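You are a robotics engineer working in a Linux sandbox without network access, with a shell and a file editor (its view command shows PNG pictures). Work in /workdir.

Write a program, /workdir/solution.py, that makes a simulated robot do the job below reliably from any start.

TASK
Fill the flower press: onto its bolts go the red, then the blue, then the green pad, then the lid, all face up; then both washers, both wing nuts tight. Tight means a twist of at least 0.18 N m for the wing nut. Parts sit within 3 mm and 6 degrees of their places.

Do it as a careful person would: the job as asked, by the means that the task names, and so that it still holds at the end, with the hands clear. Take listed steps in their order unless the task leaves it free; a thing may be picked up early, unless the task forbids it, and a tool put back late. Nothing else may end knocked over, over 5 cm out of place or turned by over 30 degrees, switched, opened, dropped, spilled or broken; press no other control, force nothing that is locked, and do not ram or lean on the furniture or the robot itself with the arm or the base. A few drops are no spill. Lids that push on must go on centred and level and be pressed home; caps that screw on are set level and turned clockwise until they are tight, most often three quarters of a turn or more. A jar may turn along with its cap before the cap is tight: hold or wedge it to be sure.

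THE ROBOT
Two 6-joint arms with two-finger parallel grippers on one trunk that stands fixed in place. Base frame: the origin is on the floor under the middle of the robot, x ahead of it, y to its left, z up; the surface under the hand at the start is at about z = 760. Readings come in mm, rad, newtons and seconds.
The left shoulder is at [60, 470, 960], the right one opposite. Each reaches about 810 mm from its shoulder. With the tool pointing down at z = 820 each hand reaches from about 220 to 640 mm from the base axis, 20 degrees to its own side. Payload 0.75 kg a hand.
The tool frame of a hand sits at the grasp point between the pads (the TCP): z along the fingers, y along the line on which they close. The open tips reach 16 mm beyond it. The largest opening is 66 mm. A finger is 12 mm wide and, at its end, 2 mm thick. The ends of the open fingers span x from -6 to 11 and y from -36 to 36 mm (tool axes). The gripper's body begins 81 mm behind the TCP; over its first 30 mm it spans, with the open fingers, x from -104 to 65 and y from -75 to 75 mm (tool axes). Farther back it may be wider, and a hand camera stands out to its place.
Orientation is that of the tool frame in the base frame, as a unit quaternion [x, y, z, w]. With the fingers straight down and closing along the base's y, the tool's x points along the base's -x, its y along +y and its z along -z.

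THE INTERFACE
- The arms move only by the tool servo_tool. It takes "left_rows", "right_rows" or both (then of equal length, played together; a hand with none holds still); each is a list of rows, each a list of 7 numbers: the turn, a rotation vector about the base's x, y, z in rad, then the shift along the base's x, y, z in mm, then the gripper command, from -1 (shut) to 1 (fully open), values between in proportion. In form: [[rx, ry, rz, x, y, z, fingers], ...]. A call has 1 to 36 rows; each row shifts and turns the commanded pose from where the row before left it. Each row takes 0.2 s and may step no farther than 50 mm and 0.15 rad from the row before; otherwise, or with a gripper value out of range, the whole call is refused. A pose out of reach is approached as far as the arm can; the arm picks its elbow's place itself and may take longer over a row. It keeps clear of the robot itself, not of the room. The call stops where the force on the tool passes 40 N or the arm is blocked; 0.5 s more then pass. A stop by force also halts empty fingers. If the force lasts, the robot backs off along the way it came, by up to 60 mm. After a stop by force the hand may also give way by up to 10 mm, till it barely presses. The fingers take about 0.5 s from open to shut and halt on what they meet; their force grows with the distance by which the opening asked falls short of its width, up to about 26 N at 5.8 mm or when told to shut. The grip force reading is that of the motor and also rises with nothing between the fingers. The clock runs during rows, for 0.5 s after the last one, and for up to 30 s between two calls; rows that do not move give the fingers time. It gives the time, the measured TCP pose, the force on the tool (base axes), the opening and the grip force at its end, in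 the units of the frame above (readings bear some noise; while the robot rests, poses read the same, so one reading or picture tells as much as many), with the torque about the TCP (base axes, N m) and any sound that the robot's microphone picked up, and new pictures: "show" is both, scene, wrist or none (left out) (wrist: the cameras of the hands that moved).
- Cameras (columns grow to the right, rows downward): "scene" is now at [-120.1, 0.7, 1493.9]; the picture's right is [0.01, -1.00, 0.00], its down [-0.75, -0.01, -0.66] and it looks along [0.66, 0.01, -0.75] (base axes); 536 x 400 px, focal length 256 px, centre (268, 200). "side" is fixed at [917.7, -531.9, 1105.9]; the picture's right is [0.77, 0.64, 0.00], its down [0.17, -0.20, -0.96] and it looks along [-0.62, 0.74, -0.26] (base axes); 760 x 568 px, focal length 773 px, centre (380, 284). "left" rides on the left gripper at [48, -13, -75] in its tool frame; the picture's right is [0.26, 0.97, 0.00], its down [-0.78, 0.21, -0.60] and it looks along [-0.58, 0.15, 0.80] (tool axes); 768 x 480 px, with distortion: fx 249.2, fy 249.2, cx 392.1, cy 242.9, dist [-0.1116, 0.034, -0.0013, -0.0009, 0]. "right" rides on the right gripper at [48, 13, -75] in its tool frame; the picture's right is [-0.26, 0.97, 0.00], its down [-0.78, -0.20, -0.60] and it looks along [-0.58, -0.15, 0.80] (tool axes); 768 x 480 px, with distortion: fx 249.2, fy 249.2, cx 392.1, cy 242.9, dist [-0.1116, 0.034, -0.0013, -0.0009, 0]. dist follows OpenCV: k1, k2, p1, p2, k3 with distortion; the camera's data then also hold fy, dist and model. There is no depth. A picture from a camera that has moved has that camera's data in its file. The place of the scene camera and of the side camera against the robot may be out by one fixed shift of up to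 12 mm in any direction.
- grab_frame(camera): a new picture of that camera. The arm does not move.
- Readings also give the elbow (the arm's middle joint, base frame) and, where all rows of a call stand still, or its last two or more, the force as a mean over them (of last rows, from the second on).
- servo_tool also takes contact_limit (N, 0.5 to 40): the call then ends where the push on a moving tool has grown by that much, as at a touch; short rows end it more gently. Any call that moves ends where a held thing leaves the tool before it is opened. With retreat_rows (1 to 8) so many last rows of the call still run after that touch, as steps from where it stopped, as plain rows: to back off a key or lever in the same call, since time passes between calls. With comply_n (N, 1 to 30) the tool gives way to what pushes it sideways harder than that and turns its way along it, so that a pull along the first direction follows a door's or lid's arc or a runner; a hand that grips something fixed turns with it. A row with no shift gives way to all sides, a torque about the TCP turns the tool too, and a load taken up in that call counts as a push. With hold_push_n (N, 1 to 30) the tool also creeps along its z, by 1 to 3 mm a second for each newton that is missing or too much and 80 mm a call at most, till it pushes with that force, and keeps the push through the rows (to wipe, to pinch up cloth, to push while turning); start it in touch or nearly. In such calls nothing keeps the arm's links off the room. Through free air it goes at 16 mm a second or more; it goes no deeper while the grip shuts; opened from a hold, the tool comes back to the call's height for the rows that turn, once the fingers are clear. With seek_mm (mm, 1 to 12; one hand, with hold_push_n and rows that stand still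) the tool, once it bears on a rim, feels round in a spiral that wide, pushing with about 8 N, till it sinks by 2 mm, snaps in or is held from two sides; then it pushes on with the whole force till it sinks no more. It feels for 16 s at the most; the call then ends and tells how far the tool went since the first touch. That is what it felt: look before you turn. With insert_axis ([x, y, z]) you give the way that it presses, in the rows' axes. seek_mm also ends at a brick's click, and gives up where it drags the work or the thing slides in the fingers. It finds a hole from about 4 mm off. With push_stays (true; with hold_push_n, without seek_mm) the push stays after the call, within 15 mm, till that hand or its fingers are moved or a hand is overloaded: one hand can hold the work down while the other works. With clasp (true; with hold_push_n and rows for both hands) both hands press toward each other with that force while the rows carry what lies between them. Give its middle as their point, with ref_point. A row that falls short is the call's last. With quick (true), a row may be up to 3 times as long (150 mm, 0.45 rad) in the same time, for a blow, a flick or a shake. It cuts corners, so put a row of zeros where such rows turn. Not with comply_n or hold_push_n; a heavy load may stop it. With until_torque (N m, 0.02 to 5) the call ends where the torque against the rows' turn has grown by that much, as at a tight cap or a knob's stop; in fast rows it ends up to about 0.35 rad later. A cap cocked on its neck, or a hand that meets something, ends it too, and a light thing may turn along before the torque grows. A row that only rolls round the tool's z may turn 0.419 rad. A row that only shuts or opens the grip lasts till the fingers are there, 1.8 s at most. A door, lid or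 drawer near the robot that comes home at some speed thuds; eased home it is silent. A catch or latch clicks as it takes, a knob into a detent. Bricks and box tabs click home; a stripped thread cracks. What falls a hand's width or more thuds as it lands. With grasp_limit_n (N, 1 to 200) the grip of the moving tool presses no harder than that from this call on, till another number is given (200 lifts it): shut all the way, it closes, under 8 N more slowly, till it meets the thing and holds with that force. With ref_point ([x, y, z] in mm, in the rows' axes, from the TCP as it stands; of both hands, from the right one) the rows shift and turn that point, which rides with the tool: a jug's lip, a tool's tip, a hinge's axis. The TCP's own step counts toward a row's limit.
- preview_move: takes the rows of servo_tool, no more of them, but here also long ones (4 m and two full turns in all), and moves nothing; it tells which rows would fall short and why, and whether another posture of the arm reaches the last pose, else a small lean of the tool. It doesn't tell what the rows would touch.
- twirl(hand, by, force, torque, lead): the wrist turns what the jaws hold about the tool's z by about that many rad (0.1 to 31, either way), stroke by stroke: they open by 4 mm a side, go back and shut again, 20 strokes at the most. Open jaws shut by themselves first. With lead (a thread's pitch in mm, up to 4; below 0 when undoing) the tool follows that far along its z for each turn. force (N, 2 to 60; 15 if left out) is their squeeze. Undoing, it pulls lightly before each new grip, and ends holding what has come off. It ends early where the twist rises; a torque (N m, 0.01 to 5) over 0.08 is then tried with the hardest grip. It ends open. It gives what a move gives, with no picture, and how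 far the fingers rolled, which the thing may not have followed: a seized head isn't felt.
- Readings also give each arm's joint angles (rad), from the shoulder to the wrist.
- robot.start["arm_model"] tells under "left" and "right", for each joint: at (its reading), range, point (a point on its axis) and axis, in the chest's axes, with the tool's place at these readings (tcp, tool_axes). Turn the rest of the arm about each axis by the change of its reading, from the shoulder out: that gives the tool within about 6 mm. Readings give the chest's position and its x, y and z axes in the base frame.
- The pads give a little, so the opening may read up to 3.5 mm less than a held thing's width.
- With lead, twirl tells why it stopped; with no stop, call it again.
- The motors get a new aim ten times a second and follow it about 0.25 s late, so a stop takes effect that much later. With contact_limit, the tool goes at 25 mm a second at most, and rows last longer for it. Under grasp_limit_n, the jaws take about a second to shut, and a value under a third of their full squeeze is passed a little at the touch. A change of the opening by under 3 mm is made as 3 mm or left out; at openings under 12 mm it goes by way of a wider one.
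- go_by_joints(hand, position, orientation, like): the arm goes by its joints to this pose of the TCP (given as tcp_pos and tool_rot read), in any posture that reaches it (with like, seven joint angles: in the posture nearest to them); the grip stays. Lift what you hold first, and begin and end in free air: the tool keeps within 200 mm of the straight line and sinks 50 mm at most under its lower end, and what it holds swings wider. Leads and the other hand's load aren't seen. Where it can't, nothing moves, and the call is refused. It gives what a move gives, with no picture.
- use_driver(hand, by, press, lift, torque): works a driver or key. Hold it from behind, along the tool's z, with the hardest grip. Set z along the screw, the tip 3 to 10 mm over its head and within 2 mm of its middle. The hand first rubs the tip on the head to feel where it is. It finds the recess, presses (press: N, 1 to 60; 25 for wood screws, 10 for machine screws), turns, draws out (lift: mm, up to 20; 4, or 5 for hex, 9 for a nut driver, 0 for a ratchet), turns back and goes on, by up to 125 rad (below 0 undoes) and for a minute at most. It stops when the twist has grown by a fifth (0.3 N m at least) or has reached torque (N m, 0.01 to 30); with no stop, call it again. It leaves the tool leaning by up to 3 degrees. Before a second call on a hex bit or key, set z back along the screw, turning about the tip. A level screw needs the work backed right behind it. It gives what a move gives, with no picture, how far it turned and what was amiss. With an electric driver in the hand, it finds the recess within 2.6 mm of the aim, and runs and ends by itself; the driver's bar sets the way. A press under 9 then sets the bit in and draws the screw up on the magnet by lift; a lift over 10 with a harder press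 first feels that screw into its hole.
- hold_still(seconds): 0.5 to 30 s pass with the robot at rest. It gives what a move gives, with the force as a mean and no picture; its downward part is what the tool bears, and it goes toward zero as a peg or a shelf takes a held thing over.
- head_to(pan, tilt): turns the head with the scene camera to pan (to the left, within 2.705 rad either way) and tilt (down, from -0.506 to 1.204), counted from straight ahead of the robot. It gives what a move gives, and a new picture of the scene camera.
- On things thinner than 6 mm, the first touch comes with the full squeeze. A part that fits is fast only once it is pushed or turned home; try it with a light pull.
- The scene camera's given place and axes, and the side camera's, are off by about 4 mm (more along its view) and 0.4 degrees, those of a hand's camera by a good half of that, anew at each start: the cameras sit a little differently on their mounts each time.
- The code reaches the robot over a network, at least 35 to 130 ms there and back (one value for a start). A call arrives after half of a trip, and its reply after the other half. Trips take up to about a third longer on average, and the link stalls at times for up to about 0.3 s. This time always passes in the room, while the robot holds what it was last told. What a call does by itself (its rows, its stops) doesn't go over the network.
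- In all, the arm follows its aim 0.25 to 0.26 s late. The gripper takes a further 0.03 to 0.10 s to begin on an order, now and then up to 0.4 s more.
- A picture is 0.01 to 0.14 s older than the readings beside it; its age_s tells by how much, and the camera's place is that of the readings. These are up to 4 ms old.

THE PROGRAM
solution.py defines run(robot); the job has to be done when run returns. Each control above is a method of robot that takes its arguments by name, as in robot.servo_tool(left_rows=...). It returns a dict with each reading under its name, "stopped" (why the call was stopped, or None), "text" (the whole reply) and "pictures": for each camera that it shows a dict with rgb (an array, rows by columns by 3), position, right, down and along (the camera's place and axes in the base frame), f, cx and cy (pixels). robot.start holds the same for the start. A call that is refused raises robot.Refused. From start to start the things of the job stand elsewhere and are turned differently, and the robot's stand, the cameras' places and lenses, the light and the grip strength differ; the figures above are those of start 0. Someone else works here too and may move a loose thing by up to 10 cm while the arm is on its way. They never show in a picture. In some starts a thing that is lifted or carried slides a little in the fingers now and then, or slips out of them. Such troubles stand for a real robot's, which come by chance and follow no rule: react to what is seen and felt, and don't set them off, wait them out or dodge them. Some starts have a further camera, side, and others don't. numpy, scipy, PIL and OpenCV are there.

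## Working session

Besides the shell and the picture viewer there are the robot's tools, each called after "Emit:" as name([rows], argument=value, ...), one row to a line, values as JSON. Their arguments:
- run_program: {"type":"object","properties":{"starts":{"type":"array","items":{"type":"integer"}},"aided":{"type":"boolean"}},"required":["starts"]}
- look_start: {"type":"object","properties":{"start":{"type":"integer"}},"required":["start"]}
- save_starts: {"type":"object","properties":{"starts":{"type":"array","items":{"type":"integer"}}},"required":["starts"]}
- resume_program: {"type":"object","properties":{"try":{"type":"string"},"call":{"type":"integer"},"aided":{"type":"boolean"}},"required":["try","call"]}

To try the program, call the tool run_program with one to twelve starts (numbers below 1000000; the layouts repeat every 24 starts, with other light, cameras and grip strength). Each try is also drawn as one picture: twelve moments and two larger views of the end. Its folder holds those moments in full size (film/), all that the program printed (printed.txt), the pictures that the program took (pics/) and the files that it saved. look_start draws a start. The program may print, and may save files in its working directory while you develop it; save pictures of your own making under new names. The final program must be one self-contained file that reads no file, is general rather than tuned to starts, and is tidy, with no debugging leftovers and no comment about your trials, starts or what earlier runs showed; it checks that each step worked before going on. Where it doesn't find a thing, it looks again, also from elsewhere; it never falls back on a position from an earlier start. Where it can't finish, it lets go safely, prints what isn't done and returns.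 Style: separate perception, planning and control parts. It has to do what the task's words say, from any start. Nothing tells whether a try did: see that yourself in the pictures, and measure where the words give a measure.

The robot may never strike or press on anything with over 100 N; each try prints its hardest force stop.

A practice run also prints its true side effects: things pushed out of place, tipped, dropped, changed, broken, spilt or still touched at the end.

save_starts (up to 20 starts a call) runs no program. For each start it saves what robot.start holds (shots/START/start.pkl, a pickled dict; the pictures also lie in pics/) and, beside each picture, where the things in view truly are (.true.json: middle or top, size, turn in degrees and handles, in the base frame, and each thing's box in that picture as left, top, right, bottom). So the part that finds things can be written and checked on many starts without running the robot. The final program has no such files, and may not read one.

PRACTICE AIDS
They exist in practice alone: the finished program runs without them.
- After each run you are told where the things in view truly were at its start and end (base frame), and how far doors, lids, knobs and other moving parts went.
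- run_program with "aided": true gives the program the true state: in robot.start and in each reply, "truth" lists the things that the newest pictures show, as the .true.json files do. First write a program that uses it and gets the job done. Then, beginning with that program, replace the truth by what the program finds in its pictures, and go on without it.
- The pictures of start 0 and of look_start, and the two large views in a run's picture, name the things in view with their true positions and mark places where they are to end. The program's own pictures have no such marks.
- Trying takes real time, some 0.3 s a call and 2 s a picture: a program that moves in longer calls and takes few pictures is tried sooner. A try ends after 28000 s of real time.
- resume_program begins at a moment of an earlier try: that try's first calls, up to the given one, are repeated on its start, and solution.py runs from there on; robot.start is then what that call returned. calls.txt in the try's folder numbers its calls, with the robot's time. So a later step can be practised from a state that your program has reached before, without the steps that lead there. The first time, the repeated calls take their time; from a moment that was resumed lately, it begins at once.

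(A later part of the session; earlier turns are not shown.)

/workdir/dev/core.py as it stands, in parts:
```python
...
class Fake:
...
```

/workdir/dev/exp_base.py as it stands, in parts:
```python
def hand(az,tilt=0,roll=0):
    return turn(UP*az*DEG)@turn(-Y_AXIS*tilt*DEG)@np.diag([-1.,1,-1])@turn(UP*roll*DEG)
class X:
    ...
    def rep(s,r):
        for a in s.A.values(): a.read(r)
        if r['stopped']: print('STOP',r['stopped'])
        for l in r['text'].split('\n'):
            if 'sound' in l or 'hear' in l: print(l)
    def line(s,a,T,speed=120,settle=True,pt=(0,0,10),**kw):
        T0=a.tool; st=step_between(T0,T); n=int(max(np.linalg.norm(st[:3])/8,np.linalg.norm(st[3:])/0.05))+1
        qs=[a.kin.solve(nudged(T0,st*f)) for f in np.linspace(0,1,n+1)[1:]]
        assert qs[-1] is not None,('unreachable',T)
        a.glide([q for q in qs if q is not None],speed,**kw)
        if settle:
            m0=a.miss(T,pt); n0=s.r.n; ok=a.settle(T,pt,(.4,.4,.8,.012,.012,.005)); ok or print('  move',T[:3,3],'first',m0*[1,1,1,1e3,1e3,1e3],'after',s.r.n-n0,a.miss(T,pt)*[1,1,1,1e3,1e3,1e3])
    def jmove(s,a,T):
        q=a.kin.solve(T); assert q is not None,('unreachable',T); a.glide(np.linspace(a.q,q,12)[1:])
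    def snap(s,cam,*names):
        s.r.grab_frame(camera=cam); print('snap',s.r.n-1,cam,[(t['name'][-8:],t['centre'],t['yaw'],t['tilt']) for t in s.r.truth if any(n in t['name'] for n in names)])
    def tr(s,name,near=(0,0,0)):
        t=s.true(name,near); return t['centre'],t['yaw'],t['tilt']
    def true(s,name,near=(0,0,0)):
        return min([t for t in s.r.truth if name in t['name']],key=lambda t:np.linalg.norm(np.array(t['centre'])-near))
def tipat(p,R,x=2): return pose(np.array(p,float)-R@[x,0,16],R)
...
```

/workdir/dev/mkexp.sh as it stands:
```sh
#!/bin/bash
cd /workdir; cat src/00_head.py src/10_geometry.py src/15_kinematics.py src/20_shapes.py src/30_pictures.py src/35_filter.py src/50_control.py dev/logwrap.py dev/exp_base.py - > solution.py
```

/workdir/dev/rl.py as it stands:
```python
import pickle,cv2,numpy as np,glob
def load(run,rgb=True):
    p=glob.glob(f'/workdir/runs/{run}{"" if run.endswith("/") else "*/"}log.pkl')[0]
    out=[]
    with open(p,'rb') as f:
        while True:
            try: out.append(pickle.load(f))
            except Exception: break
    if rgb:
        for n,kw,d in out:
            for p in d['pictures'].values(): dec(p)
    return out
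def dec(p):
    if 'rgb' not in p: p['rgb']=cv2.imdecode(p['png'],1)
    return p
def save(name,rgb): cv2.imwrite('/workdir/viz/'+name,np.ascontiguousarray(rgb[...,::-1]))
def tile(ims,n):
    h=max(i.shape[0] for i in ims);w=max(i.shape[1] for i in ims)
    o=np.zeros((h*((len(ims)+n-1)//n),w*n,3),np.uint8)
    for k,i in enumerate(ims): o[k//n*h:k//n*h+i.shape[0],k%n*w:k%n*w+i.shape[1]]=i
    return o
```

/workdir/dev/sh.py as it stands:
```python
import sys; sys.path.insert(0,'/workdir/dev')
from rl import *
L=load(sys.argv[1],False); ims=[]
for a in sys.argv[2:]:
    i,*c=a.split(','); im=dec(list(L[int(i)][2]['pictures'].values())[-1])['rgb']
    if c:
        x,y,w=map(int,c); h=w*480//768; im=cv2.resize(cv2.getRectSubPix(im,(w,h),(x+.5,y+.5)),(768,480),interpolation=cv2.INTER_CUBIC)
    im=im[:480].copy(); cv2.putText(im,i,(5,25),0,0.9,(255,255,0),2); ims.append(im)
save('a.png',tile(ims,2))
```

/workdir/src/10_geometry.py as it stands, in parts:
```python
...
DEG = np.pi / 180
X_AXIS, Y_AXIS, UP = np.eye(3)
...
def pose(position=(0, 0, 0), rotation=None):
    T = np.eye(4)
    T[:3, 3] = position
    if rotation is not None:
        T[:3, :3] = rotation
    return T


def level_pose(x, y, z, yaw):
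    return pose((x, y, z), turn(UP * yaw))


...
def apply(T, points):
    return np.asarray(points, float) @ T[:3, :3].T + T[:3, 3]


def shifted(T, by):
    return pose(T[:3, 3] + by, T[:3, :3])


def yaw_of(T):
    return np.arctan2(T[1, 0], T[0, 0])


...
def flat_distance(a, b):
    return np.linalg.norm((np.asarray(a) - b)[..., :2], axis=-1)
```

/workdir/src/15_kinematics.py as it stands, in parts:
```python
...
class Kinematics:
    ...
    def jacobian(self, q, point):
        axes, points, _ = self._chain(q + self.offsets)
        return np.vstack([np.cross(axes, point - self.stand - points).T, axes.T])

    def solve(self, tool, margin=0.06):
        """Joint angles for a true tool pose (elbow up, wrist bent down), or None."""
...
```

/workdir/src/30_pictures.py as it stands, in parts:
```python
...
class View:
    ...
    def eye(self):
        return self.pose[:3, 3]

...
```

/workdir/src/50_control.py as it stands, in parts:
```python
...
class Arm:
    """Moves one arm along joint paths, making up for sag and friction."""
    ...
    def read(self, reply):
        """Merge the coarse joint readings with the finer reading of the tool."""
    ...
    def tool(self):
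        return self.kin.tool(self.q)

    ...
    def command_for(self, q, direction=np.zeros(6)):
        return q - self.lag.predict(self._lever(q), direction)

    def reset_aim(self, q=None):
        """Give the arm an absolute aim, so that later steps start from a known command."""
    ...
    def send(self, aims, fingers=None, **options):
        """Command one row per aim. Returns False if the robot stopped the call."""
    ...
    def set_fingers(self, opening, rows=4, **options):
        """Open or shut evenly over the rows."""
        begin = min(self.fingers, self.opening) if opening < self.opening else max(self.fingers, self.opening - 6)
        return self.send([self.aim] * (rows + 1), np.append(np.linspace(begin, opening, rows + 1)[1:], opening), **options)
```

Emit:
resume_program(try="013_start0", call=317, aided=true)

```text
start 0: the program ran to its end; ended at 556 s after 38 calls; force stops 0; side effects: press nut is still touched; picture: runs/014_start0/film.png
truly, at the start (base frame, mm): flower press base middle [499.0, 78.0, 794.0], turned -88.0 degrees; poppy pad middle [334.0, -28.0, 777.0], turned -92.0 degrees; cornflower pad middle [419.0, 183.0, 777.0], turned -92.0 degrees; blotter pad middle [341.0, 186.0, 777.0], turned -92.0 degrees; flower press lid middle [412.0, -31.0, 779.0], turned -92.0 degrees; thick washer middle [511.0, 203.0, 763.0], turned 162.0 degrees; thick washer middle [487.0, -73.0, 763.0], turned 23.0 degrees; wing nut middle [626.0, 215.0, 766.0], turned 102.0 degrees; wing nut middle [445.0, -202.0, 766.0], turned 110.0 degrees; drying board middle [377.0, 77.0, 766.0], turned -92.0 degrees
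truly, at the end (base frame, mm): flower press base middle [499.0, 80.0, 794.0], turned -88.0 degrees; poppy pad middle [499.0, 79.0, 779.0], turned -88.0 degrees; cornflower pad middle [499.0, 79.0, 787.0], turned -88.0 degrees; blotter pad middle [498.0, 80.0, 796.0], turned -89.0 degrees; flower press lid middle [499.0, 80.0, 807.0], turned -88.0 degrees; thick washer middle [497.0, 154.0, 816.0], turned 157.0 degrees; thick washer middle [487.0, -73.0, 763.0], turned 23.0 degrees; wing nut middle [497.0, 154.0, 835.0], turned 22.0 degrees; wing nut middle [445.0, -202.0, 766.0], turned 110.0 degrees; drying board middle [377.0, 77.0, 766.0], turned -92.0 degrees; sketch block middle [825.0, 140.0, 764.0], turned -95.0 degrees; large paper block middle [805.0, -65.0, 765.0], turned -87.0 degrees; round brush middle [614.0, -525.0, 775.0], turned 90.0 degrees
snap 4 left [('ess base', [499.0, 78.0, 794.0], -88.0, 0), ('wing nut', [529.0, 214.0, 769.0], 100.0, 0), ('wing nut', [445.0, -202.0, 766.0], 110.0, 90)]
snap 7 left []
  move [529.2 213.  777.2] first [ 0.4 -0.9  1.4 -3.3 -3.1  1.7] after 3 [-0.1  0.   1.5  2.4  4.3 -0.7]
nut 12.2 ([529.0, 214.0, 769.0], 100.0, 1)
snap 14 left []
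  move [496.8 151.8 849.8] first [-0.2  0.5 -1.5  2.5  6.  -3.1] after 6 [ 0.1 -0.6  0.2  3.9 11.2 -2.3]
snap 22 left []
(0, 0) 1.5 [ 1.1 -0.8 -1.1] [ 0.5  0.1 -0.7] ([495.0, 153.0, 842.0], 160.0, 0)
(0, 0) -1 [ 1.  -0.7 -0.8] [-1.6  0.6  0.2] ([495.0, 153.0, 839.0], 160.0, 0)
(0, 0) -3 [ 0.7 -0.7 -0.6] [ 1.7 -2.   0. ] ([496.0, 152.0, 837.0], 159.0, 0)
(0, 0) -4 [ 0.7 -0.7  0.4] [ 3.  -2.5 -0.5] ([496.0, 152.0, 835.0], 159.0, 0)
(0, 0) -5 [ 0.6 -0.7 -0.6] [ 2.7 -2.6  0.1] ([495.0, 152.0, 835.0], 159.0, 0)
snap 28 left [('ess base', [499.0, 78.0, 794.0], -88.0, 0)]
q [ 0.6  0.8  1.1 -0.   1.2  0.3]
0 [495.9 152.3 841.5] [ 2.5 -1.9 -1.7] [0.8 0.2 0.4] 12.2 ([495.0, 152.0, 835.0], 142.0, 0)
1 [495.7 152.7 841.7] [-1.9  1.  -2.5] [-0.6 -0.8  0.5] 12.2 ([495.0, 153.0, 835.0], 125.0, 0)
2 [496.4 152.4 841.6] [ 0.7 -1.5 -1.6] [0.3 0.1 0.1] 12.2 ([496.0, 153.0, 835.0], 108.0, 0)
3 [496.3 152.9 841.4] [-0.2 -0.3 -2.5] [-0.3  0.2  0.1] 12.2 ([496.0, 153.0, 835.0], 91.0, 0)
4 [496.  153.3 841.5] [ 0.3  0.6 -2.1] [-0.4 -0.4  0.3] 12.2 ([496.0, 154.0, 835.0], 74.0, 0)
5 [495.9 153.6 841.6] [-1.9 -0.5 -2.6] [-0.1 -0.7  0.1] 12.2 ([497.0, 154.0, 835.0], 57.0, 0)
6 [496.7 153.2 841.5] [ 2.9 -1.8 -0.7] [0.4 0.4 0.9] 12.2 ([497.0, 154.0, 835.0], 40.0, 0)
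7 [496.2 153.6 841.4] [-0.7 -0.7 -0.8] [0.8 0.2 0.3] 12.2 ([497.0, 154.0, 835.0], 22.0, 0)
snap 37 left [('ess base', [499.0, 80.0, 794.0], -88.0, 0), ('wing nut', [497.0, 154.0, 835.0], 22.0, 0), ('wing nut', [445.0, -202.0, 766.0], 110.0, 90)]
snap 38 side []
```

```bash
cd /workdir; tail -1 runs/014_start0/calls.txt
bash dev/mkexp.sh <<'E'
def roll(L,by,step=0.3):
    a=L.aim.copy(); n=int(abs(by)/step)+1; d=np.eye(6)[5]*-by/n
    return L.send([a+d*(i+1) for i in range(n)])
def run(robot):
    x=X(robot,()); L=x.L; L.fingers=0; L.aim=L.command_for(L.q)
    L.set_fingers(46); x.snap('left','nut','base')
    x.line(L,shifted(L.tool,UP*30),settle=False,learn=False); L.reset_aim(); x.snap('left')
    R=L.tool[:3,:3]; yaw=yaw_of(L.tool)/DEG+180
    z=826+3
    x.jmove(L,tipat((496.4,153.8,z+30),hand(yaw+180),0)); x.snap('left')
    for k in range(15):
        x.line(L,tipat((496.4,153.8,z),hand(yaw+180),0),40,settle=k==0) if k%4==0 else None
        L.set_fingers(17,3)
        out=[]
        for j in range(4):
            roll(L,np.pi/4,0.2 if k<10 else 0.1); out+=[(L.q[5]-L.aim[5])*1e3,L.torque[2]*100]
            if out[-2]>40: break
        x.r.grab_frame(camera='side')
        print(k,L.tool[:3,3],np.array(out),L.opening,x.tr('nut',(500,150,830)),x.tr('base'))
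        if out[-2]>40 or abs(x.true('base')['yaw']+88)>3: break
        L.set_fingers(46,3); x.snap('left') if k%3==0 else None; roll(L,-np.pi,0.4); z-=0.5
    print(x.true('nut',(500,150,830)))
E
```

```text
355 556.0 s grab_frame
```

Emit:
resume_program(try="014_start0", call=355, aided=true)

```text
start 0: the program ran to its end; ended at 737 s after 118 calls; force stops 0; side effects: press nut is still touched; picture: runs/015_start0/film.png
truly, at the start (base frame, mm): flower press base middle [499.0, 78.0, 794.0], turned -88.0 degrees; poppy pad middle [334.0, -28.0, 777.0], turned -92.0 degrees; cornflower pad middle [419.0, 183.0, 777.0], turned -92.0 degrees; blotter pad middle [341.0, 186.0, 777.0], turned -92.0 degrees; flower press lid middle [412.0, -31.0, 779.0], turned -92.0 degrees; thick washer middle [511.0, 203.0, 763.0], turned 162.0 degrees; thick washer middle [487.0, -73.0, 763.0], turned 23.0 degrees; wing nut middle [626.0, 215.0, 766.0], turned 102.0 degrees; wing nut middle [445.0, -202.0, 766.0], turned 110.0 degrees; drying board middle [377.0, 77.0, 766.0], turned -92.0 degrees
truly, at the end (base frame, mm): flower press base middle [505.0, 68.0, 794.0], turned -93.0 degrees; poppy pad middle [505.0, 69.0, 778.0], turned -93.0 degrees; cornflower pad middle [505.0, 69.0, 787.0], turned -93.0 degrees; blotter pad middle [505.0, 69.0, 796.0], turned -94.0 degrees; flower press lid middle [505.0, 69.0, 807.0], turned -93.0 degrees; thick washer middle [509.0, 142.0, 816.0], turned 152.0 degrees; thick washer middle [487.0, -73.0, 763.0], turned 23.0 degrees; wing nut middle [509.0, 142.0, 829.0], turned -156.0 degrees; wing nut middle [445.0, -202.0, 766.0], turned 110.0 degrees; drying board middle [377.0, 77.0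, 766.0], turned -92.0 degrees; sketch block middle [825.0, 140.0, 764.0], turned -95.0 degrees; large paper block middle [805.0, -65.0, 765.0], turned -87.0 degrees; round brush middle [614.0, -525.0, 775.0], turned 90.0 degrees
snap 2 left [('ess base', [499.0, 80.0, 794.0], -88.0, 0), ('wing nut', [497.0, 154.0, 834.0], 22.0, 0), ('wing nut', [445.0, -202.0, 766.0], 110.0, 90)]
snap 5 left []
snap 7 left []
  move [496.4 153.8 845. ] first [ 0.5 -0.3  1.5 -2.   1.3  0.7] after 1 [ 0.1 -0.   1.   0.2  3.1  0.4]
0 [496.5 154.9 843.9] [ 9.6  4.  14.2  5.   9.4 -1.   5.8  2. ] 17.1 ([498.0, 154.0, 834.0], -117.0, 0) ([500.0, 80.0, 794.0], -89.0, 0)
snap 17 left []
1 [496.7 155.1 844. ] [11.3  6.   5.7  6.   7.3  4.   3.6  1. ] 17.1 ([498.0, 154.0, 833.0], 63.0, 0) ([500.0, 80.0, 794.0], -89.0, 0)
2 [496.8 155.5 845.2] [ 2.6  2.  13.   3.   3.4  1.   1.9  0. ] 17.4 ([498.0, 153.0, 833.0], -116.0, 0) ([500.0, 79.0, 794.0], -88.0, 0)
3 [497.2 155.4 846. ] [ 2.5  2.  -0.8  5.   3.   3.   3.8  3. ] 17.1 ([498.0, 154.0, 833.0], 64.0, 0) ([500.0, 80.0, 794.0], -88.0, 0)
snap 42 left []
4 [496.8 155.5 841.5] [-2.7  4.   5.5  6.   6.3  4.   1.7  2. ] 16.5 ([498.0, 155.0, 832.0], -119.0, 0) ([500.0, 81.0, 794.0], -88.0, 0)
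5 [497.  155.7 841.4] [ 1.6  0.   5.3  4.  -0.4  3.   2.9  1. ] 18.0 ([497.0, 153.0, 832.0], 65.0, 0) ([498.0, 79.0, 795.0], -89.0, 0)
6 [496.1 154.3 842.2] [ 4.3  2.   3.   5.   0.1  7.  -5.6  1. ] 16.8 ([498.0, 154.0, 831.0], -117.0, 0) ([499.0, 80.0, 794.0], -89.0, 0)
snap 68 left []
7 [495.9 154.4 843.1] [ 3.7  3.   1.2  4.  -2.2  3.  -1.8  1. ] 17.1 ([498.0, 154.0, 831.0], 63.0, 0) ([499.0, 80.0, 794.0], -89.0, 0)
8 [496.9 154.7 840.9] [-2.   7.  -1.6  5.  -5.   2.  -8.5  2. ] 16.8 ([499.0, 155.0, 830.0], -118.0, 0) ([500.0, 81.0, 794.0], -89.0, 0)
9 [496.9 155.3 841.2] [ 2.5  8.  -5.4 -2.  -8.8  5.  -8.6  6. ] 17.1 ([499.0, 155.0, 829.0], 63.0, 0) ([500.0, 81.0, 794.0], -89.0, 0)
snap 94 left []
10 [497.9 156.1 843.2] [-5.1  6.  -4.9  3.  -0.4  8.  -6.6  4. ] 17.4 ([500.0, 155.0, 829.0], -114.0, 0) ([500.0, 81.0, 794.0], -90.0, 0)
11 [496.5 152.6 845.4] [-5.1  4.  -0.5  5.  -4.6  3.  -5.4  2. ] 17.4 ([499.0, 159.0, 829.0], -151.0, 0) ([500.0, 85.0, 794.0], -89.0, 0)
12 [500.  158.2 839.5] [ 2.1 13.   5.6  9.  -6.1  0.   1.9  5. ] 17.1 ([509.0, 142.0, 829.0], -156.0, 0) ([505.0, 68.0, 794.0], -93.0, 0)
{'name': 'wing nut', 'centre': [509.0, 142.0, 829.0], 'size': [34.0, 13.0, 18.0], 'yaw': -156.0, 'tilt': 0, 'foot_top_z': [820.0, 838.0]}
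```

```bash
cd /workdir
bash dev/mkexp.sh <<'E'
def run(robot):
    x=X(robot,('left',)); L=x.L; L.fingers=46
    z=825.5+5
    x.jmove(L,tipat((496.8,153.8,z+30),hand(112),0)); x.snap('left')
    x.line(L,tipat((496.8,153.8,z),hand(112),0),40); x.snap('left')
    for by in (3.14,10,31,10):
        r=x.r.twirl(hand='left',by=by,force=15,torque=0.3,lead=1.0); x.rep(r)
        print([l for l in r['text'].split('\n') if not l.startswith(('right','chest','head','left_el','left_joint'))]); print([k for k in r if not k.startswith(('left','right'))])
        x.snap('side','nut','base'); x.snap('left')
E
```

```text
(no output)
```

Emit:
resume_program(try="015_start0", call=362, aided=true)

```text
start 0: the program ran to its end; ended at 635 s after 23 calls; force stops 0; side effects: none; picture: runs/016_start0/film.png
truly, at the start (base frame, mm): flower press base middle [499.0, 78.0, 794.0], turned -88.0 degrees; poppy pad middle [334.0, -28.0, 777.0], turned -92.0 degrees; cornflower pad middle [419.0, 183.0, 777.0], turned -92.0 degrees; blotter pad middle [341.0, 186.0, 777.0], turned -92.0 degrees; flower press lid middle [412.0, -31.0, 779.0], turned -92.0 degrees; thick washer middle [511.0, 203.0, 763.0], turned 162.0 degrees; thick washer middle [487.0, -73.0, 763.0], turned 23.0 degrees; wing nut middle [626.0, 215.0, 766.0], turned 102.0 degrees; wing nut middle [445.0, -202.0, 766.0], turned 110.0 degrees; drying board middle [377.0, 77.0, 766.0], turned -92.0 degrees
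truly, at the end (base frame, mm): flower press base middle [501.0, 82.0, 794.0], turned -103.0 degrees; poppy pad middle [501.0, 81.0, 778.0], turned -103.0 degrees; cornflower pad middle [502.0, 81.0, 787.0], turned -103.0 degrees; blotter pad middle [502.0, 82.0, 796.0], turned -103.0 degrees; flower press lid middle [501.0, 81.0, 807.0], turned -103.0 degrees; thick washer middle [518.0, 154.0, 816.0], turned 141.0 degrees; thick washer middle [487.0, -73.0, 763.0], turned 23.0 degrees; wing nut middle [518.0, 154.0, 833.0], turned -96.0 degrees; wing nut middle [445.0, -202.0, 766.0], turned 110.0 degrees; drying board middle [377.0, 77.0, 766.0], turned -92.0 degrees; sketch block middle [825.0, 140.0, 764.0], turned -95.0 degrees; large paper block middle [805.0, -65.0, 765.0], turned -87.0 degrees; round brush middle [614.0, -525.0, 775.0], turned 90.0 degrees
26]', 'left_wrist_torque: [-0.04, -0.06, 0.01]', 'left_opening: 51.0', 'left_gripper_force: 0.0', 'fingers rolled: 3.142', 'strokes: 2']
['stopped', 'text', 'clock', 'chest position', 'chest axes', 'head pan, tilt', 'fingers rolled', 'strokes', 'truth', 'pictures']
snap 13 side [('ess base', [500.0, 82.0, 794.0], -89.0, 0), ('wing nut', [499.0, 156.0, 834.0], -157.0, 0), ('wing nut', [445.0, -202.0, 766.0], 110.0, 90)]
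snap 14 left []
STOP the grip shut on nothing
['clock: 629.5', 'left_tcp_pos: [499.1, 151.8, 849.4]', 'left_tool_rot: [0.043, 0.999, -0.014, 0.013]', 'left_force: [-1.4, 0.3, 0.2]', 'left_mean force: [-0.64, 0.48, 0.12]', 'left_wrist_torque: [0.02, 0.01, 0.04]', 'left_opening: 0.0', 'left_gripper_force: 4.3', 'fingers rolled: 5.236', 'strokes: 3', 'stopped: the grip shut on nothing']
['stopped', 'text', 'clock', 'chest position', 'chest axes', 'head pan, tilt', 'fingers rolled', 'strokes', 'truth', 'pictures']
snap 16 side [('ess base', [501.0, 82.0, 794.0], -103.0, 0), ('wing nut', [518.0, 154.0, 833.0], -96.0, 0), ('wing nut', [445.0, -202.0, 766.0], 110.0, 90)]
snap 17 left []
STOP the jaws are shut, and hold nothing
['clock: 632.0', 'left_tcp_pos: [499.1, 151.7, 849.3]', 'left_tool_rot: [0.043, 0.999, -0.014, 0.013]', 'left_force: [-0.6, -0.9, 0.1]', 'left_mean force: [-0.62, 0.46, 0.32]', 'left_wrist_torque: [0.04, 0.01, 0.02]', 'left_opening: 0.0', 'left_gripper_force: 5.5', 'fingers rolled: 0.0', 'strokes: 0', 'stopped: the jaws are shut, and hold nothing']
['stopped', 'text', 'clock', 'chest position', 'chest axes', 'head pan, tilt', 'fingers rolled', 'strokes', 'truth', 'pictures']
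snap 19 side [('ess base', [501.0, 82.0, 794.0], -103.0, 0), ('wing nut', [518.0, 154.0, 833.0], -96.0, 0), ('wing nut', [445.0, -202.0, 766.0], 110.0, 90)]
snap 20 left []
STOP the jaws are shut, and hold nothing
['clock: 634.4', 'left_tcp_pos: [499.1, 151.7, 849.2]', 'left_tool_rot: [0.043, 0.999, -0.014, 0.013]', 'left_force: [-0.7, -0.1, 0.6]', 'left_mean force: [-0.39, 0.28, 0.23]', 'left_wrist_torque: [0.01, 0.0, -0.01]', 'left_opening: 0.0', 'left_gripper_force: 4.8', 'fingers rolled: 0.0', 'strokes: 0', 'stopped: the jaws are shut, and hold nothing']
['stopped', 'text', 'clock', 'chest position', 'chest axes', 'head pan, tilt', 'fingers rolled', 'strokes', 'truth', 'pictures']
snap 22 side [('ess base', [501.0, 82.0, 794.0], -103.0, 0), ('wing nut', [518.0, 154.0, 833.0], -96.0, 0), ('wing nut', [445.0, -202.0, 766.0], 110.0, 90)]
snap 23 left []
```

```bash
cd /workdir
cat >> dev/exp_base.py <<'E'
def roll(L,by,step=0.3):
    a=L.aim.copy(); n=int(abs(by)/step)+1; d=np.eye(6)[5]*-by/n
    return L.send([a+d*(i+1) for i in range(n)])
E
bash dev/mkexp.sh <<'E'
def run(robot):
    x=X(robot); L=x.L; L.fingers=46; A=x.R
    z=825.5+5
    x.jmove(L,tipat((497.5,154.3,z+30),hand(112),0)); x.snap('left')
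    x.line(L,tipat((497.5,154.3,z),hand(112),0),40); x.snap('left')
    for k in range(14):
        L.set_fingers(0,5)
        out=[]; y0=x.true('base')['yaw']
        for j in range(2 if k<10 else 12):
            roll(L,np.pi/(2 if k<10 else 12),0.25 if k<10 else 0.1); out+=[(L.q[5]-L.aim[5])*1e3,L.torque[2]*100]
            if k>=10:
                x.r.grab_frame(camera='side')
                if abs(x.true('base')['yaw']-y0)>4: break
        x.r.grab_frame(camera='side')
        print(k,L.tool[:3,3],(L.q-L.aim)[:5]*1e3,np.array(out).round().astype(int),L.opening,x.tr('nut',(500,150,830)),x.tr('base'))
        if abs(x.true('base')['yaw']-y0)>4: break
        L.set_fingers(46,3); roll(L,-np.pi,0.4); x.r.grab_frame(camera='left')
        if k%4==3: L.send([L.command_for(L.kin.solve(shifted(L.tool,-2*UP)))]*2)
    print('n',x.r.n)
E
```

```text
(no output)
```

Emit:
resume_program(try="015_start0", call=362, aided=true)

```text
start 0: the program ran to its end; ended at 588 s after 12 calls; force stops 0; side effects: press nut is still touched; picture: runs/017_start0/film.png
truly, at the start (base frame, mm): flower press base middle [499.0, 78.0, 794.0], turned -88.0 degrees; poppy pad middle [334.0, -28.0, 777.0], turned -92.0 degrees; cornflower pad middle [419.0, 183.0, 777.0], turned -92.0 degrees; blotter pad middle [341.0, 186.0, 777.0], turned -92.0 degrees; flower press lid middle [412.0, -31.0, 779.0], turned -92.0 degrees; thick washer middle [511.0, 203.0, 763.0], turned 162.0 degrees; thick washer middle [487.0, -73.0, 763.0], turned 23.0 degrees; wing nut middle [626.0, 215.0, 766.0], turned 102.0 degrees; wing nut middle [445.0, -202.0, 766.0], turned 110.0 degrees; drying board middle [377.0, 77.0, 766.0], turned -92.0 degrees
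truly, at the end (base frame, mm): flower press base middle [483.0, 82.0, 795.0], turned -101.0 degrees; poppy pad middle [483.0, 81.0, 779.0], turned -101.0 degrees; cornflower pad middle [483.0, 81.0, 788.0], turned -101.0 degrees; blotter pad middle [482.0, 82.0, 797.0], turned -101.0 degrees; flower press lid middle [482.0, 82.0, 807.0], turned -101.0 degrees; thick washer middle [497.0, 154.0, 817.0], turned 143.0 degrees; thick washer middle [487.0, -73.0, 763.0], turned 23.0 degrees; wing nut middle [498.0, 154.0, 835.0], turned -157.0 degrees; wing nut middle [445.0, -202.0, 766.0], turned 110.0 degrees; drying board middle [376.0, 78.0, 766.0], turned -92.0 degrees; sketch block middle [825.0, 140.0, 764.0], turned -95.0 degrees; large paper block middle [805.0, -65.0, 765.0], turned -87.0 degrees; round brush middle [614.0, -525.0, 775.0], turned 90.0 degrees
snap 4 left []
snap 8 left []
0 [497.5 154.  846.5] [-0.3 27.5  8.3 -1.1 -2.7] [ 8  4 11  5] 32.8 ([498.0, 154.0, 835.0], -157.0, 0) ([483.0, 82.0, 795.0], -101.0, 0)
n 13
```

```bash
cd /workdir
bash dev/mkexp.sh <<'E'
K=np.array([80,80,80,10,10,10.])
def push(L,F):
    J=L.kin.jacobian(L.q,apply(L.tool,(0,0,10))); return J[2]*-F/1000/K
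def run(robot):
    x=X(robot); L=x.L; L.fingers=46; A=x.R
    z=825.5+5
    x.jmove(L,tipat((497.5,154.3,z+30),hand(112),0)); x.snap('left')
    x.line(L,tipat((497.5,154.3,z),hand(112),0),40); x.snap('left')
    for k in range(14):
        L.set_fingers(0,5); q0=L.q.copy(); a=L.command_for(L.q); d=push(L,10)
        L.send([a+d*f for f in (.3,.6,1,1)]); f0=L.force.copy(); p0=L.tool[:3,3]; t0=L.torque.copy()
        n=30; ok=L.send([a+d-np.eye(6)[5]*np.pi*(i+1)/n for i in range(n)],until_torque=0.15)
        x.r.grab_frame(camera='side')
        print(k,p0,L.tool[:3,3],f0,L.force,t0*100,L.torque*100,L.opening,round(q0[5]-L.q[5],2),x.tr('nut',(500,150,830)),x.tr('base'))
        if not ok: break
        a=L.aim-d; L.send([a+d*f for f in (.6,.3,0,0)])
        L.set_fingers(46,3); roll(L,-np.pi,0.4); z-=.5
        c=x.true('nut',(500,150,830))['centre']
        if abs(L.tool[2,3]-16-z)>2 or flat_distance(L.tool[:3,3],c)>1.5: print('fix'); x.line(L,tipat((*c[:2],z),hand(112),0),40)
        x.r.grab_frame(camera='left')
    print('n',x.r.n)
    r=x.r.hold_still(seconds=1); x.rep(r); print(L.tool[:3,3],L.force,L.torque*100); x.snap('side','base','nut')
E
```

```text
(no output)
```

Emit:
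resume_program(try="015_start0", call=362, aided=true)

```text
start 0: the program ran to its end; ended at 592 s after 15 calls; force stops 0; side effects: press lid is still touched; press nut is still touched; picture: runs/018_start0/film.png
truly, at the start (base frame, mm): flower press base middle [499.0, 78.0, 794.0], turned -88.0 degrees; poppy pad middle [334.0, -28.0, 777.0], turned -92.0 degrees; cornflower pad middle [419.0, 183.0, 777.0], turned -92.0 degrees; blotter pad middle [341.0, 186.0, 777.0], turned -92.0 degrees; flower press lid middle [412.0, -31.0, 779.0], turned -92.0 degrees; thick washer middle [511.0, 203.0, 763.0], turned 162.0 degrees; thick washer middle [487.0, -73.0, 763.0], turned 23.0 degrees; wing nut middle [626.0, 215.0, 766.0], turned 102.0 degrees; wing nut middle [445.0, -202.0, 766.0], turned 110.0 degrees; drying board middle [377.0, 77.0, 766.0], turned -92.0 degrees
truly, at the end (base frame, mm): flower press base middle [459.0, 82.0, 797.0], turned -113.0 degrees; poppy pad middle [459.0, 80.0, 782.0], turned -113.0 degrees; cornflower pad middle [459.0, 81.0, 791.0], turned -113.0 degrees; blotter pad middle [459.0, 82.0, 800.0], turned -113.0 degrees; flower press lid middle [458.0, 81.0, 810.0], turned -113.0 degrees; thick washer middle [488.0, 150.0, 817.0], turned 132.0 degrees; thick washer middle [487.0, -73.0, 763.0], turned 23.0 degrees; wing nut middle [489.0, 151.0, 835.0], turned -16.0 degrees; wing nut middle [445.0, -202.0, 766.0], turned 110.0 degrees; drying board middle [350.0, 89.0, 766.0], turned -98.0 degrees; sketch block middle [825.0, 140.0, 764.0], turned -95.0 degrees; large paper block middle [805.0, -65.0, 765.0], turned -87.0 degrees; round brush middle [614.0, -525.0, 775.0], turned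 90.0 degrees
snap 4 left []
snap 9 left []
STOP stopped in row 8 (left hand): the torque grew by the amount asked; the commanded pose is now the measured one
0 [496.  155.2 843.4] [490.2 156.1 828.9] [ 6.8 -3.8 19.1] [-3.   1.8  0.7] [-3. -1.  8.] [ -8.  -6. -12.] 28.4 0.71 ([489.0, 151.0, 835.0], -16.0, 2) ([459.0, 82.0, 797.0], -113.0, 2)
n 14
[490.2 156.2 829.1] [-3.   1.6  0.7] [-1. -5. -5.]
snap 15 side [('ess base', [459.0, 82.0, 797.0], -113.0, 2), ('wing nut', [489.0, 151.0, 835.0], -16.0, 2), ('wing nut', [445.0, -202.0, 766.0], 110.0, 90)]
```

```bash
cd /workdir; python3 - <<'E'
exec(open('/workdir/dev/core.py').read())
L=load('018_start0/',False); a=Arm(Fake(L[0][2]),'left',None)
for i in range(8,15):
    n,k,d=L[i]
    if 'left_tcp_pos' not in d: continue
    a.read(d); J=a.kin.jacobian(a.q,a.tool[:3,3]); tau=J[:3].T@a.force/1000+J[3:].T@a.torque
    print(i,n,d['left_tcp_pos'],d['left_opening'],d['left_gripper_force'],a.force,a.torque,'q',(a.q*1000).round(),'tau',tau, np.sum(k.get('left_rows',[0]),0))
a.read(L[10][2]); J=a.kin.jacobian(a.q,apply(a.tool,(0,0,10))); print(J[2]*-10/np.array([80,80,80,10,10,10.]))
E
```

```text
8 servo_tool [497.0, 150.5, 846.9] 46.1 0.0 [ 0.5 -0.8 -0.1] [-0.04  0.02  0.  ] q [ 632.  750. 1134.   -1. 1218. 2611.] tau [ 0.19 -0.05 -0.23  0.11 -0.18  0.  ] [-0.   -0.   -0.   -0.19 -0.05 -0.09  1.58]
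10 servo_tool [496.9, 150.6, 846.9] 32.8 25.6 [ 1.6 -2.  -0.8] [ 0.06 -0.02  0.03] q [ 632.  749. 1134.   -2. 1218. 2611.] tau [ 0.33  0.17 -0.47  0.08 -0.47  0.03] [ 0.    0.    0.    0.    0.    0.   -3.21]
11 servo_tool [495.5, 151.6, 844.1] 32.8 25.9 [ 6.8 -3.8 19.1] [-0.03 -0.01  0.08] q [ 632.  752. 1140.   -2. 1216. 2611.] tau [ -0.59 -11.23  -7.86  -0.14  -1.7    0.08] [  0.06   0.08  -0.   -15.09  10.85 -46.47  -4.  ]
12 servo_tool [489.7, 152.4, 829.3] 28.4 24.9 [-3.   1.8  0.7] [-0.08 -0.06 -0.12] q [ 636.  770. 1157.    2. 1206. 1902.] tau [ 0.3  -0.02  0.77  0.05  0.6  -0.12] [ -0.08   0.06  -3.14   0.01  -0.17  -0.   -30.  ]
14 hold_still [489.7, 152.4, 829.4] 28.4 25.4 [-3.   1.6  0.7] [-0.01 -0.05 -0.05] q [ 636.  771. 1155.    3. 1208. 1906.] tau [ 0.31  0.02  0.78  0.05  0.62 -0.05] 0
[ 0.   67.72 36.72  0.45  8.4   0.  ]
```

```bash
cd /workdir; python3 dev/sh.py 018_start0/ 9,392,240,400 15,470,340,330
```

```text
(no output)
```

View /workdir/viz/a.png

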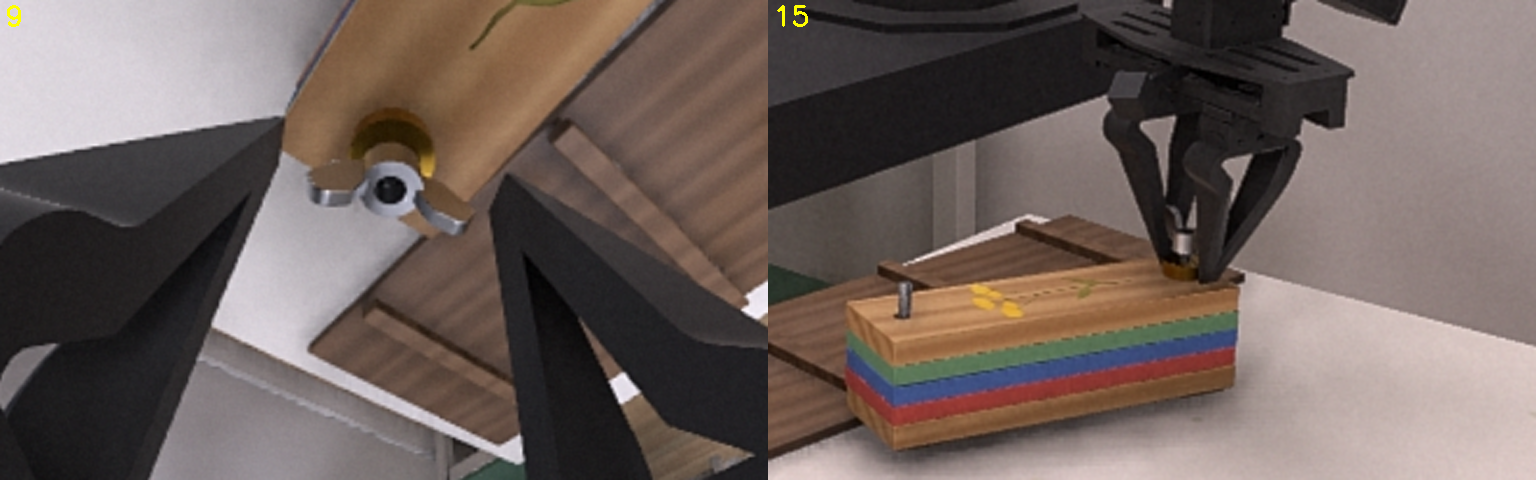

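```bash
cd /workdir
bash dev/mkexp.sh <<'E'
def run(robot):
    x=X(robot); L=x.L; L.fingers=46; A=x.R
    z=825.5+5
    x.jmove(L,tipat((470,220,z+60),hand(112),0))
    B=level_pose(499.6,80.3,760,-88*DEG)
    R=hand(92,42); G=pose(apply(B,(35,0,8))-R@[3,0,13],R)
    x.jmove(A,shifted(G,UP*130)); x.snap('right','base'); x.line(A,shifted(G,UP*62)); x.snap('right'); x.line(A,G,40); A.set_fingers(0,6); print('held',A.opening,A.q); x.snap('side','base')
    x.jmove(L,tipat((497.5,154.3,z+30),hand(112),0)); x.snap('left')
    x.line(L,tipat((497.5,154.3,z),hand(112),0),40); x.snap('left'); x.snap('side'); x.snap('right')
    print(x.r.preview_move(left_rows=[[0,0,-.15,0,0,0,0.3]]*36)['text'])
    for k in range(14):
        L.set_fingers(0,5); q0=L.q.copy(); a=L.command_for(L.q); d=L.kin.solve(shifted(L.tool,-UP*2))-L.q
        L.send([a+d*f for f in (.5,1)]); f0=L.force.copy(); p0=L.tool[:3,3]; t0=L.torque.copy()
        n=30; ok=L.send([a+d-np.eye(6)[5]*np.pi*(i+1)/n for i in range(n)],until_torque=0.15)
        x.r.grab_frame(camera='side')
        print(k,p0,L.tool[:3,3],f0,L.force,t0[2]*100,L.torque[2]*100,L.opening,round(q0[5]-L.q[5],2),x.tr('nut',(500,150,830)),x.tr('base'))
        if not ok: break
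        a=L.aim-d; L.send([a])
        L.set_fingers(46,3); roll(L,-np.pi,0.4); z-=.5
        c=x.true('nut',(500,150,830))['centre']
        if abs(L.tool[2,3]-16-z)>2 or flat_distance(L.tool[:3,3],c)>1.5: print('fix'); x.line(L,tipat((*c[:2],z),hand(112),0),40)
        x.r.grab_frame(camera='left')
    print('n',x.r.n)
    r=x.r.hold_still(seconds=1); x.rep(r); print(L.tool[:3,3],L.force,L.torque*100); x.snap('side','base','nut'); x.snap('right')
E
```

```text
(no output)
```

Emit:
resume_program(try="015_start0", call=362, aided=true)

```text
start 0: the program ran to its end; ended at 803 s after 130 calls; force stops 0; side effects: press base is still touched; press poppy is still touched; press nut is still touched; picture: runs/019_start0/film.png
truly, at the start (base frame, mm): flower press base middle [499.0, 78.0, 794.0], turned -88.0 degrees; poppy pad middle [334.0, -28.0, 777.0], turned -92.0 degrees; cornflower pad middle [419.0, 183.0, 777.0], turned -92.0 degrees; blotter pad middle [341.0, 186.0, 777.0], turned -92.0 degrees; flower press lid middle [412.0, -31.0, 779.0], turned -92.0 degrees; thick washer middle [511.0, 203.0, 763.0], turned 162.0 degrees; thick washer middle [487.0, -73.0, 763.0], turned 23.0 degrees; wing nut middle [626.0, 215.0, 766.0], turned 102.0 degrees; wing nut middle [445.0, -202.0, 766.0], turned 110.0 degrees; drying board middle [377.0, 77.0, 766.0], turned -92.0 degrees
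truly, at the end (base frame, mm): flower press base middle [500.0, 80.0, 795.0], turned -88.0 degrees; poppy pad middle [500.0, 79.0, 779.0], turned -88.0 degrees; cornflower pad middle [500.0, 80.0, 788.0], turned -88.0 degrees; blotter pad middle [499.0, 80.0, 797.0], turned -88.0 degrees; flower press lid middle [499.0, 80.0, 807.0], turned -88.0 degrees; thick washer middle [498.0, 154.0, 817.0], turned 158.0 degrees; thick washer middle [487.0, -73.0, 763.0], turned 23.0 degrees; wing nut middle [497.0, 154.0, 830.0], turned 96.0 degrees; wing nut middle [445.0, -202.0, 766.0], turned 110.0 degrees; drying board middle [377.0, 77.0, 766.0], turned -92.0 degrees; large paper block middle [805.0, -65.0, 765.0], turned -87.0 degrees; sketch block middle [825.0, 140.0, 764.0], turned -95.0 degrees; sketchbook cover middle [749.0, -290.0, 762.0], turned to 180.0 degrees (shut 0.0, open 180.0)
truly, parts that move: sketchbook cover turns from 0 (shut) to 180 (open) degrees: 180 at the start, 180 to 180 on the way, 180 at the end
-0.6 -8.5  8.1  0.5]
held 49.6 [ 0.7  1.1  0.8  0.7  0.8 -1.3]
snap 17 side [('ess base', [500.0, 80.0, 794.0], -88.0, 0)]
snap 19 left []
snap 26 left []
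snap 27 side []
snap 28 right []
every row is in reach
0 [497.4 154.2 846.7] [497.  153.6 846.4] [ 0.1 -0.5  0.7] [ 2.  -1.9 -0.7] -3.0 5.0 32.8 3.13 ([497.0, 154.0, 834.0], -157.0, 0) ([499.0, 80.0, 795.0], -88.0, 0)
1 [496.6 153.8 846.1] [496.8 153.8 845.4] [ 2.6 -1.4  2. ] [ 3.2 -2.   0.1] 0.0 6.0 32.8 3.14 ([497.0, 154.0, 833.0], 23.0, 0) ([499.0, 80.0, 794.0], -88.0, 0)
2 [496.2 154.  846.3] [496.4 153.9 846.2] [1.  0.2 0.3] [-1.4  1.1 -0.6] 1.0 3.0 32.8 3.13 ([497.0, 154.0, 834.0], -157.0, 0) ([499.0, 80.0, 795.0], -88.0, 0)
3 [496.2 153.8 845.6] [497.  154.4 846.1] [0.7 0.4 0.3] [ 1.  -0.7  0.8] 2.0 2.0 32.8 3.14 ([497.0, 154.0, 834.0], 24.0, 0) ([500.0, 80.0, 796.0], -88.0, 0)
4 [496.5 154.3 844.8] [496.4 154.5 845. ] [ 0.2 -1.2 -0.1] [0.  0.7 0.4] -2.0 3.0 32.8 3.14 ([497.0, 155.0, 833.0], -156.0, 0) ([499.0, 81.0, 796.0], -88.0, 0)
5 [496.9 154.2 844.2] [497.2 154.7 844.6] [ 1.  -0.3  1.2] [-1.4  2.  -0.6] 3.0 5.0 32.8 3.13 ([497.0, 154.0, 832.0], 25.0, 0) ([500.0, 80.0, 795.0], -88.0, 0)
6 [497.2 154.2 843.3] [497.2 154.  845.2] [ 0.9 -0.2 -0.4] [-1.8  0.3 -0.7] 2.0 3.0 32.8 3.13 ([497.0, 154.0, 833.0], -155.0, 0) ([500.0, 81.0, 796.0], -88.0, 0)
7 [497.6 154.  841.1] [496.3 153.4 843.8] [ 1.4 -1.7  5.3] [-4.3  3.1 -2.1] -3.0 6.0 32.8 3.14 ([497.0, 153.0, 833.0], 26.0, 1) ([499.0, 80.0, 796.0], -88.0, 1)
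fix
8 [496.8 154.1 842.3] [496.4 153.7 843.5] [1.  0.2 0.2] [-2.6  2.1 -0.1] 3.0 7.000000000000001 32.8 3.13 ([497.0, 154.0, 832.0], -154.0, 1) ([500.0, 80.0, 795.0], -88.0, 1)
9 [496.9 153.9 842.3] [496.8 153.5 843.3] [ 1.2 -0.2  0.1] [-2.8  1.9 -1.2] -2.0 8.0 32.8 3.13 ([497.0, 153.0, 831.0], 27.0, 1) ([500.0, 80.0, 795.0], -88.0, 1)
10 [496.8 153.4 842. ] [497.  153.5 844.3] [ 1.  -0.4  0.1] [-2.9  1.  -1.7] 1.0 4.0 32.8 3.14 ([497.0, 153.0, 832.0], -153.0, 1) ([500.0, 80.0, 796.0], -88.0, 1)
STOP stopped in row 20 (left hand): the torque grew by the amount asked; the commanded pose is now the measured one
11 [497.3 153.6 842.5] [497.  153.9 842.4] [0.6 0.3 0.3] [-1.8  1.8  0.8] 1.0 -10.0 32.8 1.96 ([497.0, 154.0, 830.0], 96.0, 1) ([500.0, 80.0, 795.0], -88.0, 1)
n 128
[497.4 153.8 842.4] [-0.2  0.1  0. ] [-1. -8. -4.]
snap 129 side [('ess base', [500.0, 80.0, 795.0], -88.0, 1), ('wing nut', [497.0, 154.0, 830.0], 96.0, 1), ('wing nut', [445.0, -202.0, 766.0], 110.0, 90)]
snap 130 right []
```

```bash
cd /workdir; python3 dev/sh.py 019_start0/ 27,440,290,560 130
bash dev/mkexp.sh <<'E'
def run(robot):
    x=X(robot,()); L=x.L; L.fingers=0; A=x.R; A.fingers=0
    for k in range(3):
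        for j in range(8 if k==0 else 21):
            a=L.aim.copy(); L.send([a-np.eye(6)[5]*0.075*(i+1) for i in range(2)])
            x.r.grab_frame(camera='scene')
            print(k,j,'%.2f %.0f'%(L.q[5],(L.q[5]-L.aim[5])*1e3),L.force,L.torque*100,A.torque*100,L.opening,A.opening,x.tr('nut',(500,150,830))[1],x.tr('base'))
            if L.torque[2]>1.0 or abs(x.true('base')['yaw']+88)>8 or L.opening<30: x.snap('side'); return
        L.set_fingers(46,3); roll(L,-np.pi,0.4); L.set_fingers(0,5)
E
```

```text
(no output)
```

Emit:
resume_program(try="019_start0", call=492, aided=true)

```text
start 0: the program ran to its end; ended at 812 s after 13 calls; force stops 0; side effects: press base is still touched; press poppy is still touched; press nut is still touched; picture: runs/020_start0/film.png
truly, at the start (base frame, mm): flower press base middle [499.0, 78.0, 794.0], turned -88.0 degrees; poppy pad middle [334.0, -28.0, 777.0], turned -92.0 degrees; cornflower pad middle [419.0, 183.0, 777.0], turned -92.0 degrees; blotter pad middle [341.0, 186.0, 777.0], turned -92.0 degrees; flower press lid middle [412.0, -31.0, 779.0], turned -92.0 degrees; thick washer middle [511.0, 203.0, 763.0], turned 162.0 degrees; thick washer middle [487.0, -73.0, 763.0], turned 23.0 degrees; wing nut middle [626.0, 215.0, 766.0], turned 102.0 degrees; wing nut middle [445.0, -202.0, 766.0], turned 110.0 degrees; drying board middle [377.0, 77.0, 766.0], turned -92.0 degrees
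truly, at the end (base frame, mm): flower press base middle [499.0, 81.0, 795.0], turned -88.0 degrees; poppy pad middle [499.0, 80.0, 779.0], turned -88.0 degrees; cornflower pad middle [499.0, 80.0, 788.0], turned -88.0 degrees; blotter pad middle [498.0, 80.0, 797.0], turned -88.0 degrees; flower press lid middle [498.0, 81.0, 808.0], turned -88.0 degrees; thick washer middle [497.0, 154.0, 818.0], turned 158.0 degrees; thick washer middle [487.0, -73.0, 763.0], turned 23.0 degrees; wing nut middle [496.0, 154.0, 830.0], turned 77.0 degrees; wing nut middle [445.0, -202.0, 766.0], turned 110.0 degrees; drying board middle [377.0, 77.0, 766.0], turned -92.0 degrees; large paper block middle [805.0, -65.0, 765.0], turned -87.0 degrees; sketch block middle [825.0, 140.0, 764.0], turned -95.0 degrees; sketchbook cover middle [749.0, -290.0, 762.0], turned to 180.0 degrees (shut 0.0, open 180.0)
truly, parts that move: sketchbook cover turns from 0 (shut) to 180 (open) degrees: 180 at the start, 180 to 180 on the way, 180 at the end
0 0 0.52 27 [0.2 1.  0.2] [ 10. -12.  24.] [-21.   3.   4.] 32.8 49.6 89.0 ([500.0, 80.0, 795.0], -88.0, 1)
0 1 0.37 24 [-1.2  0.4 -0.2] [  2. -12.  18.] [-23.  -2.   4.] 32.8 49.6 81.0 ([500.0, 80.0, 795.0], -88.0, 1)
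0 2 0.22 22 [-1.2  0.4 -0.6] [  9. -14.  23.] [4. 3. 0.] 32.8 49.6 73.0 ([500.0, 80.0, 795.0], -88.0, 0)
0 3 0.07 24 [-1.1  1.2 -0.3] [-3. -6. 25.] [ 20.   0. -20.] 32.8 49.6 66.0 ([500.0, 80.0, 795.0], -89.0, 0)
0 4 -0.09 14 [ 2.  -1.8 -0.1] [10. -1. 10.] [11.  5.  1.] 32.2 49.6 66.0 ([500.0, 80.0, 795.0], -88.0, 1)
0 5 -0.26 -9 [-2.3  4.4 -0.1] [ -6.   2. -20.] [14.  7.  1.] 19.7 49.6 77.0 ([499.0, 81.0, 795.0], -88.0, 1)
snap 13 side []
```

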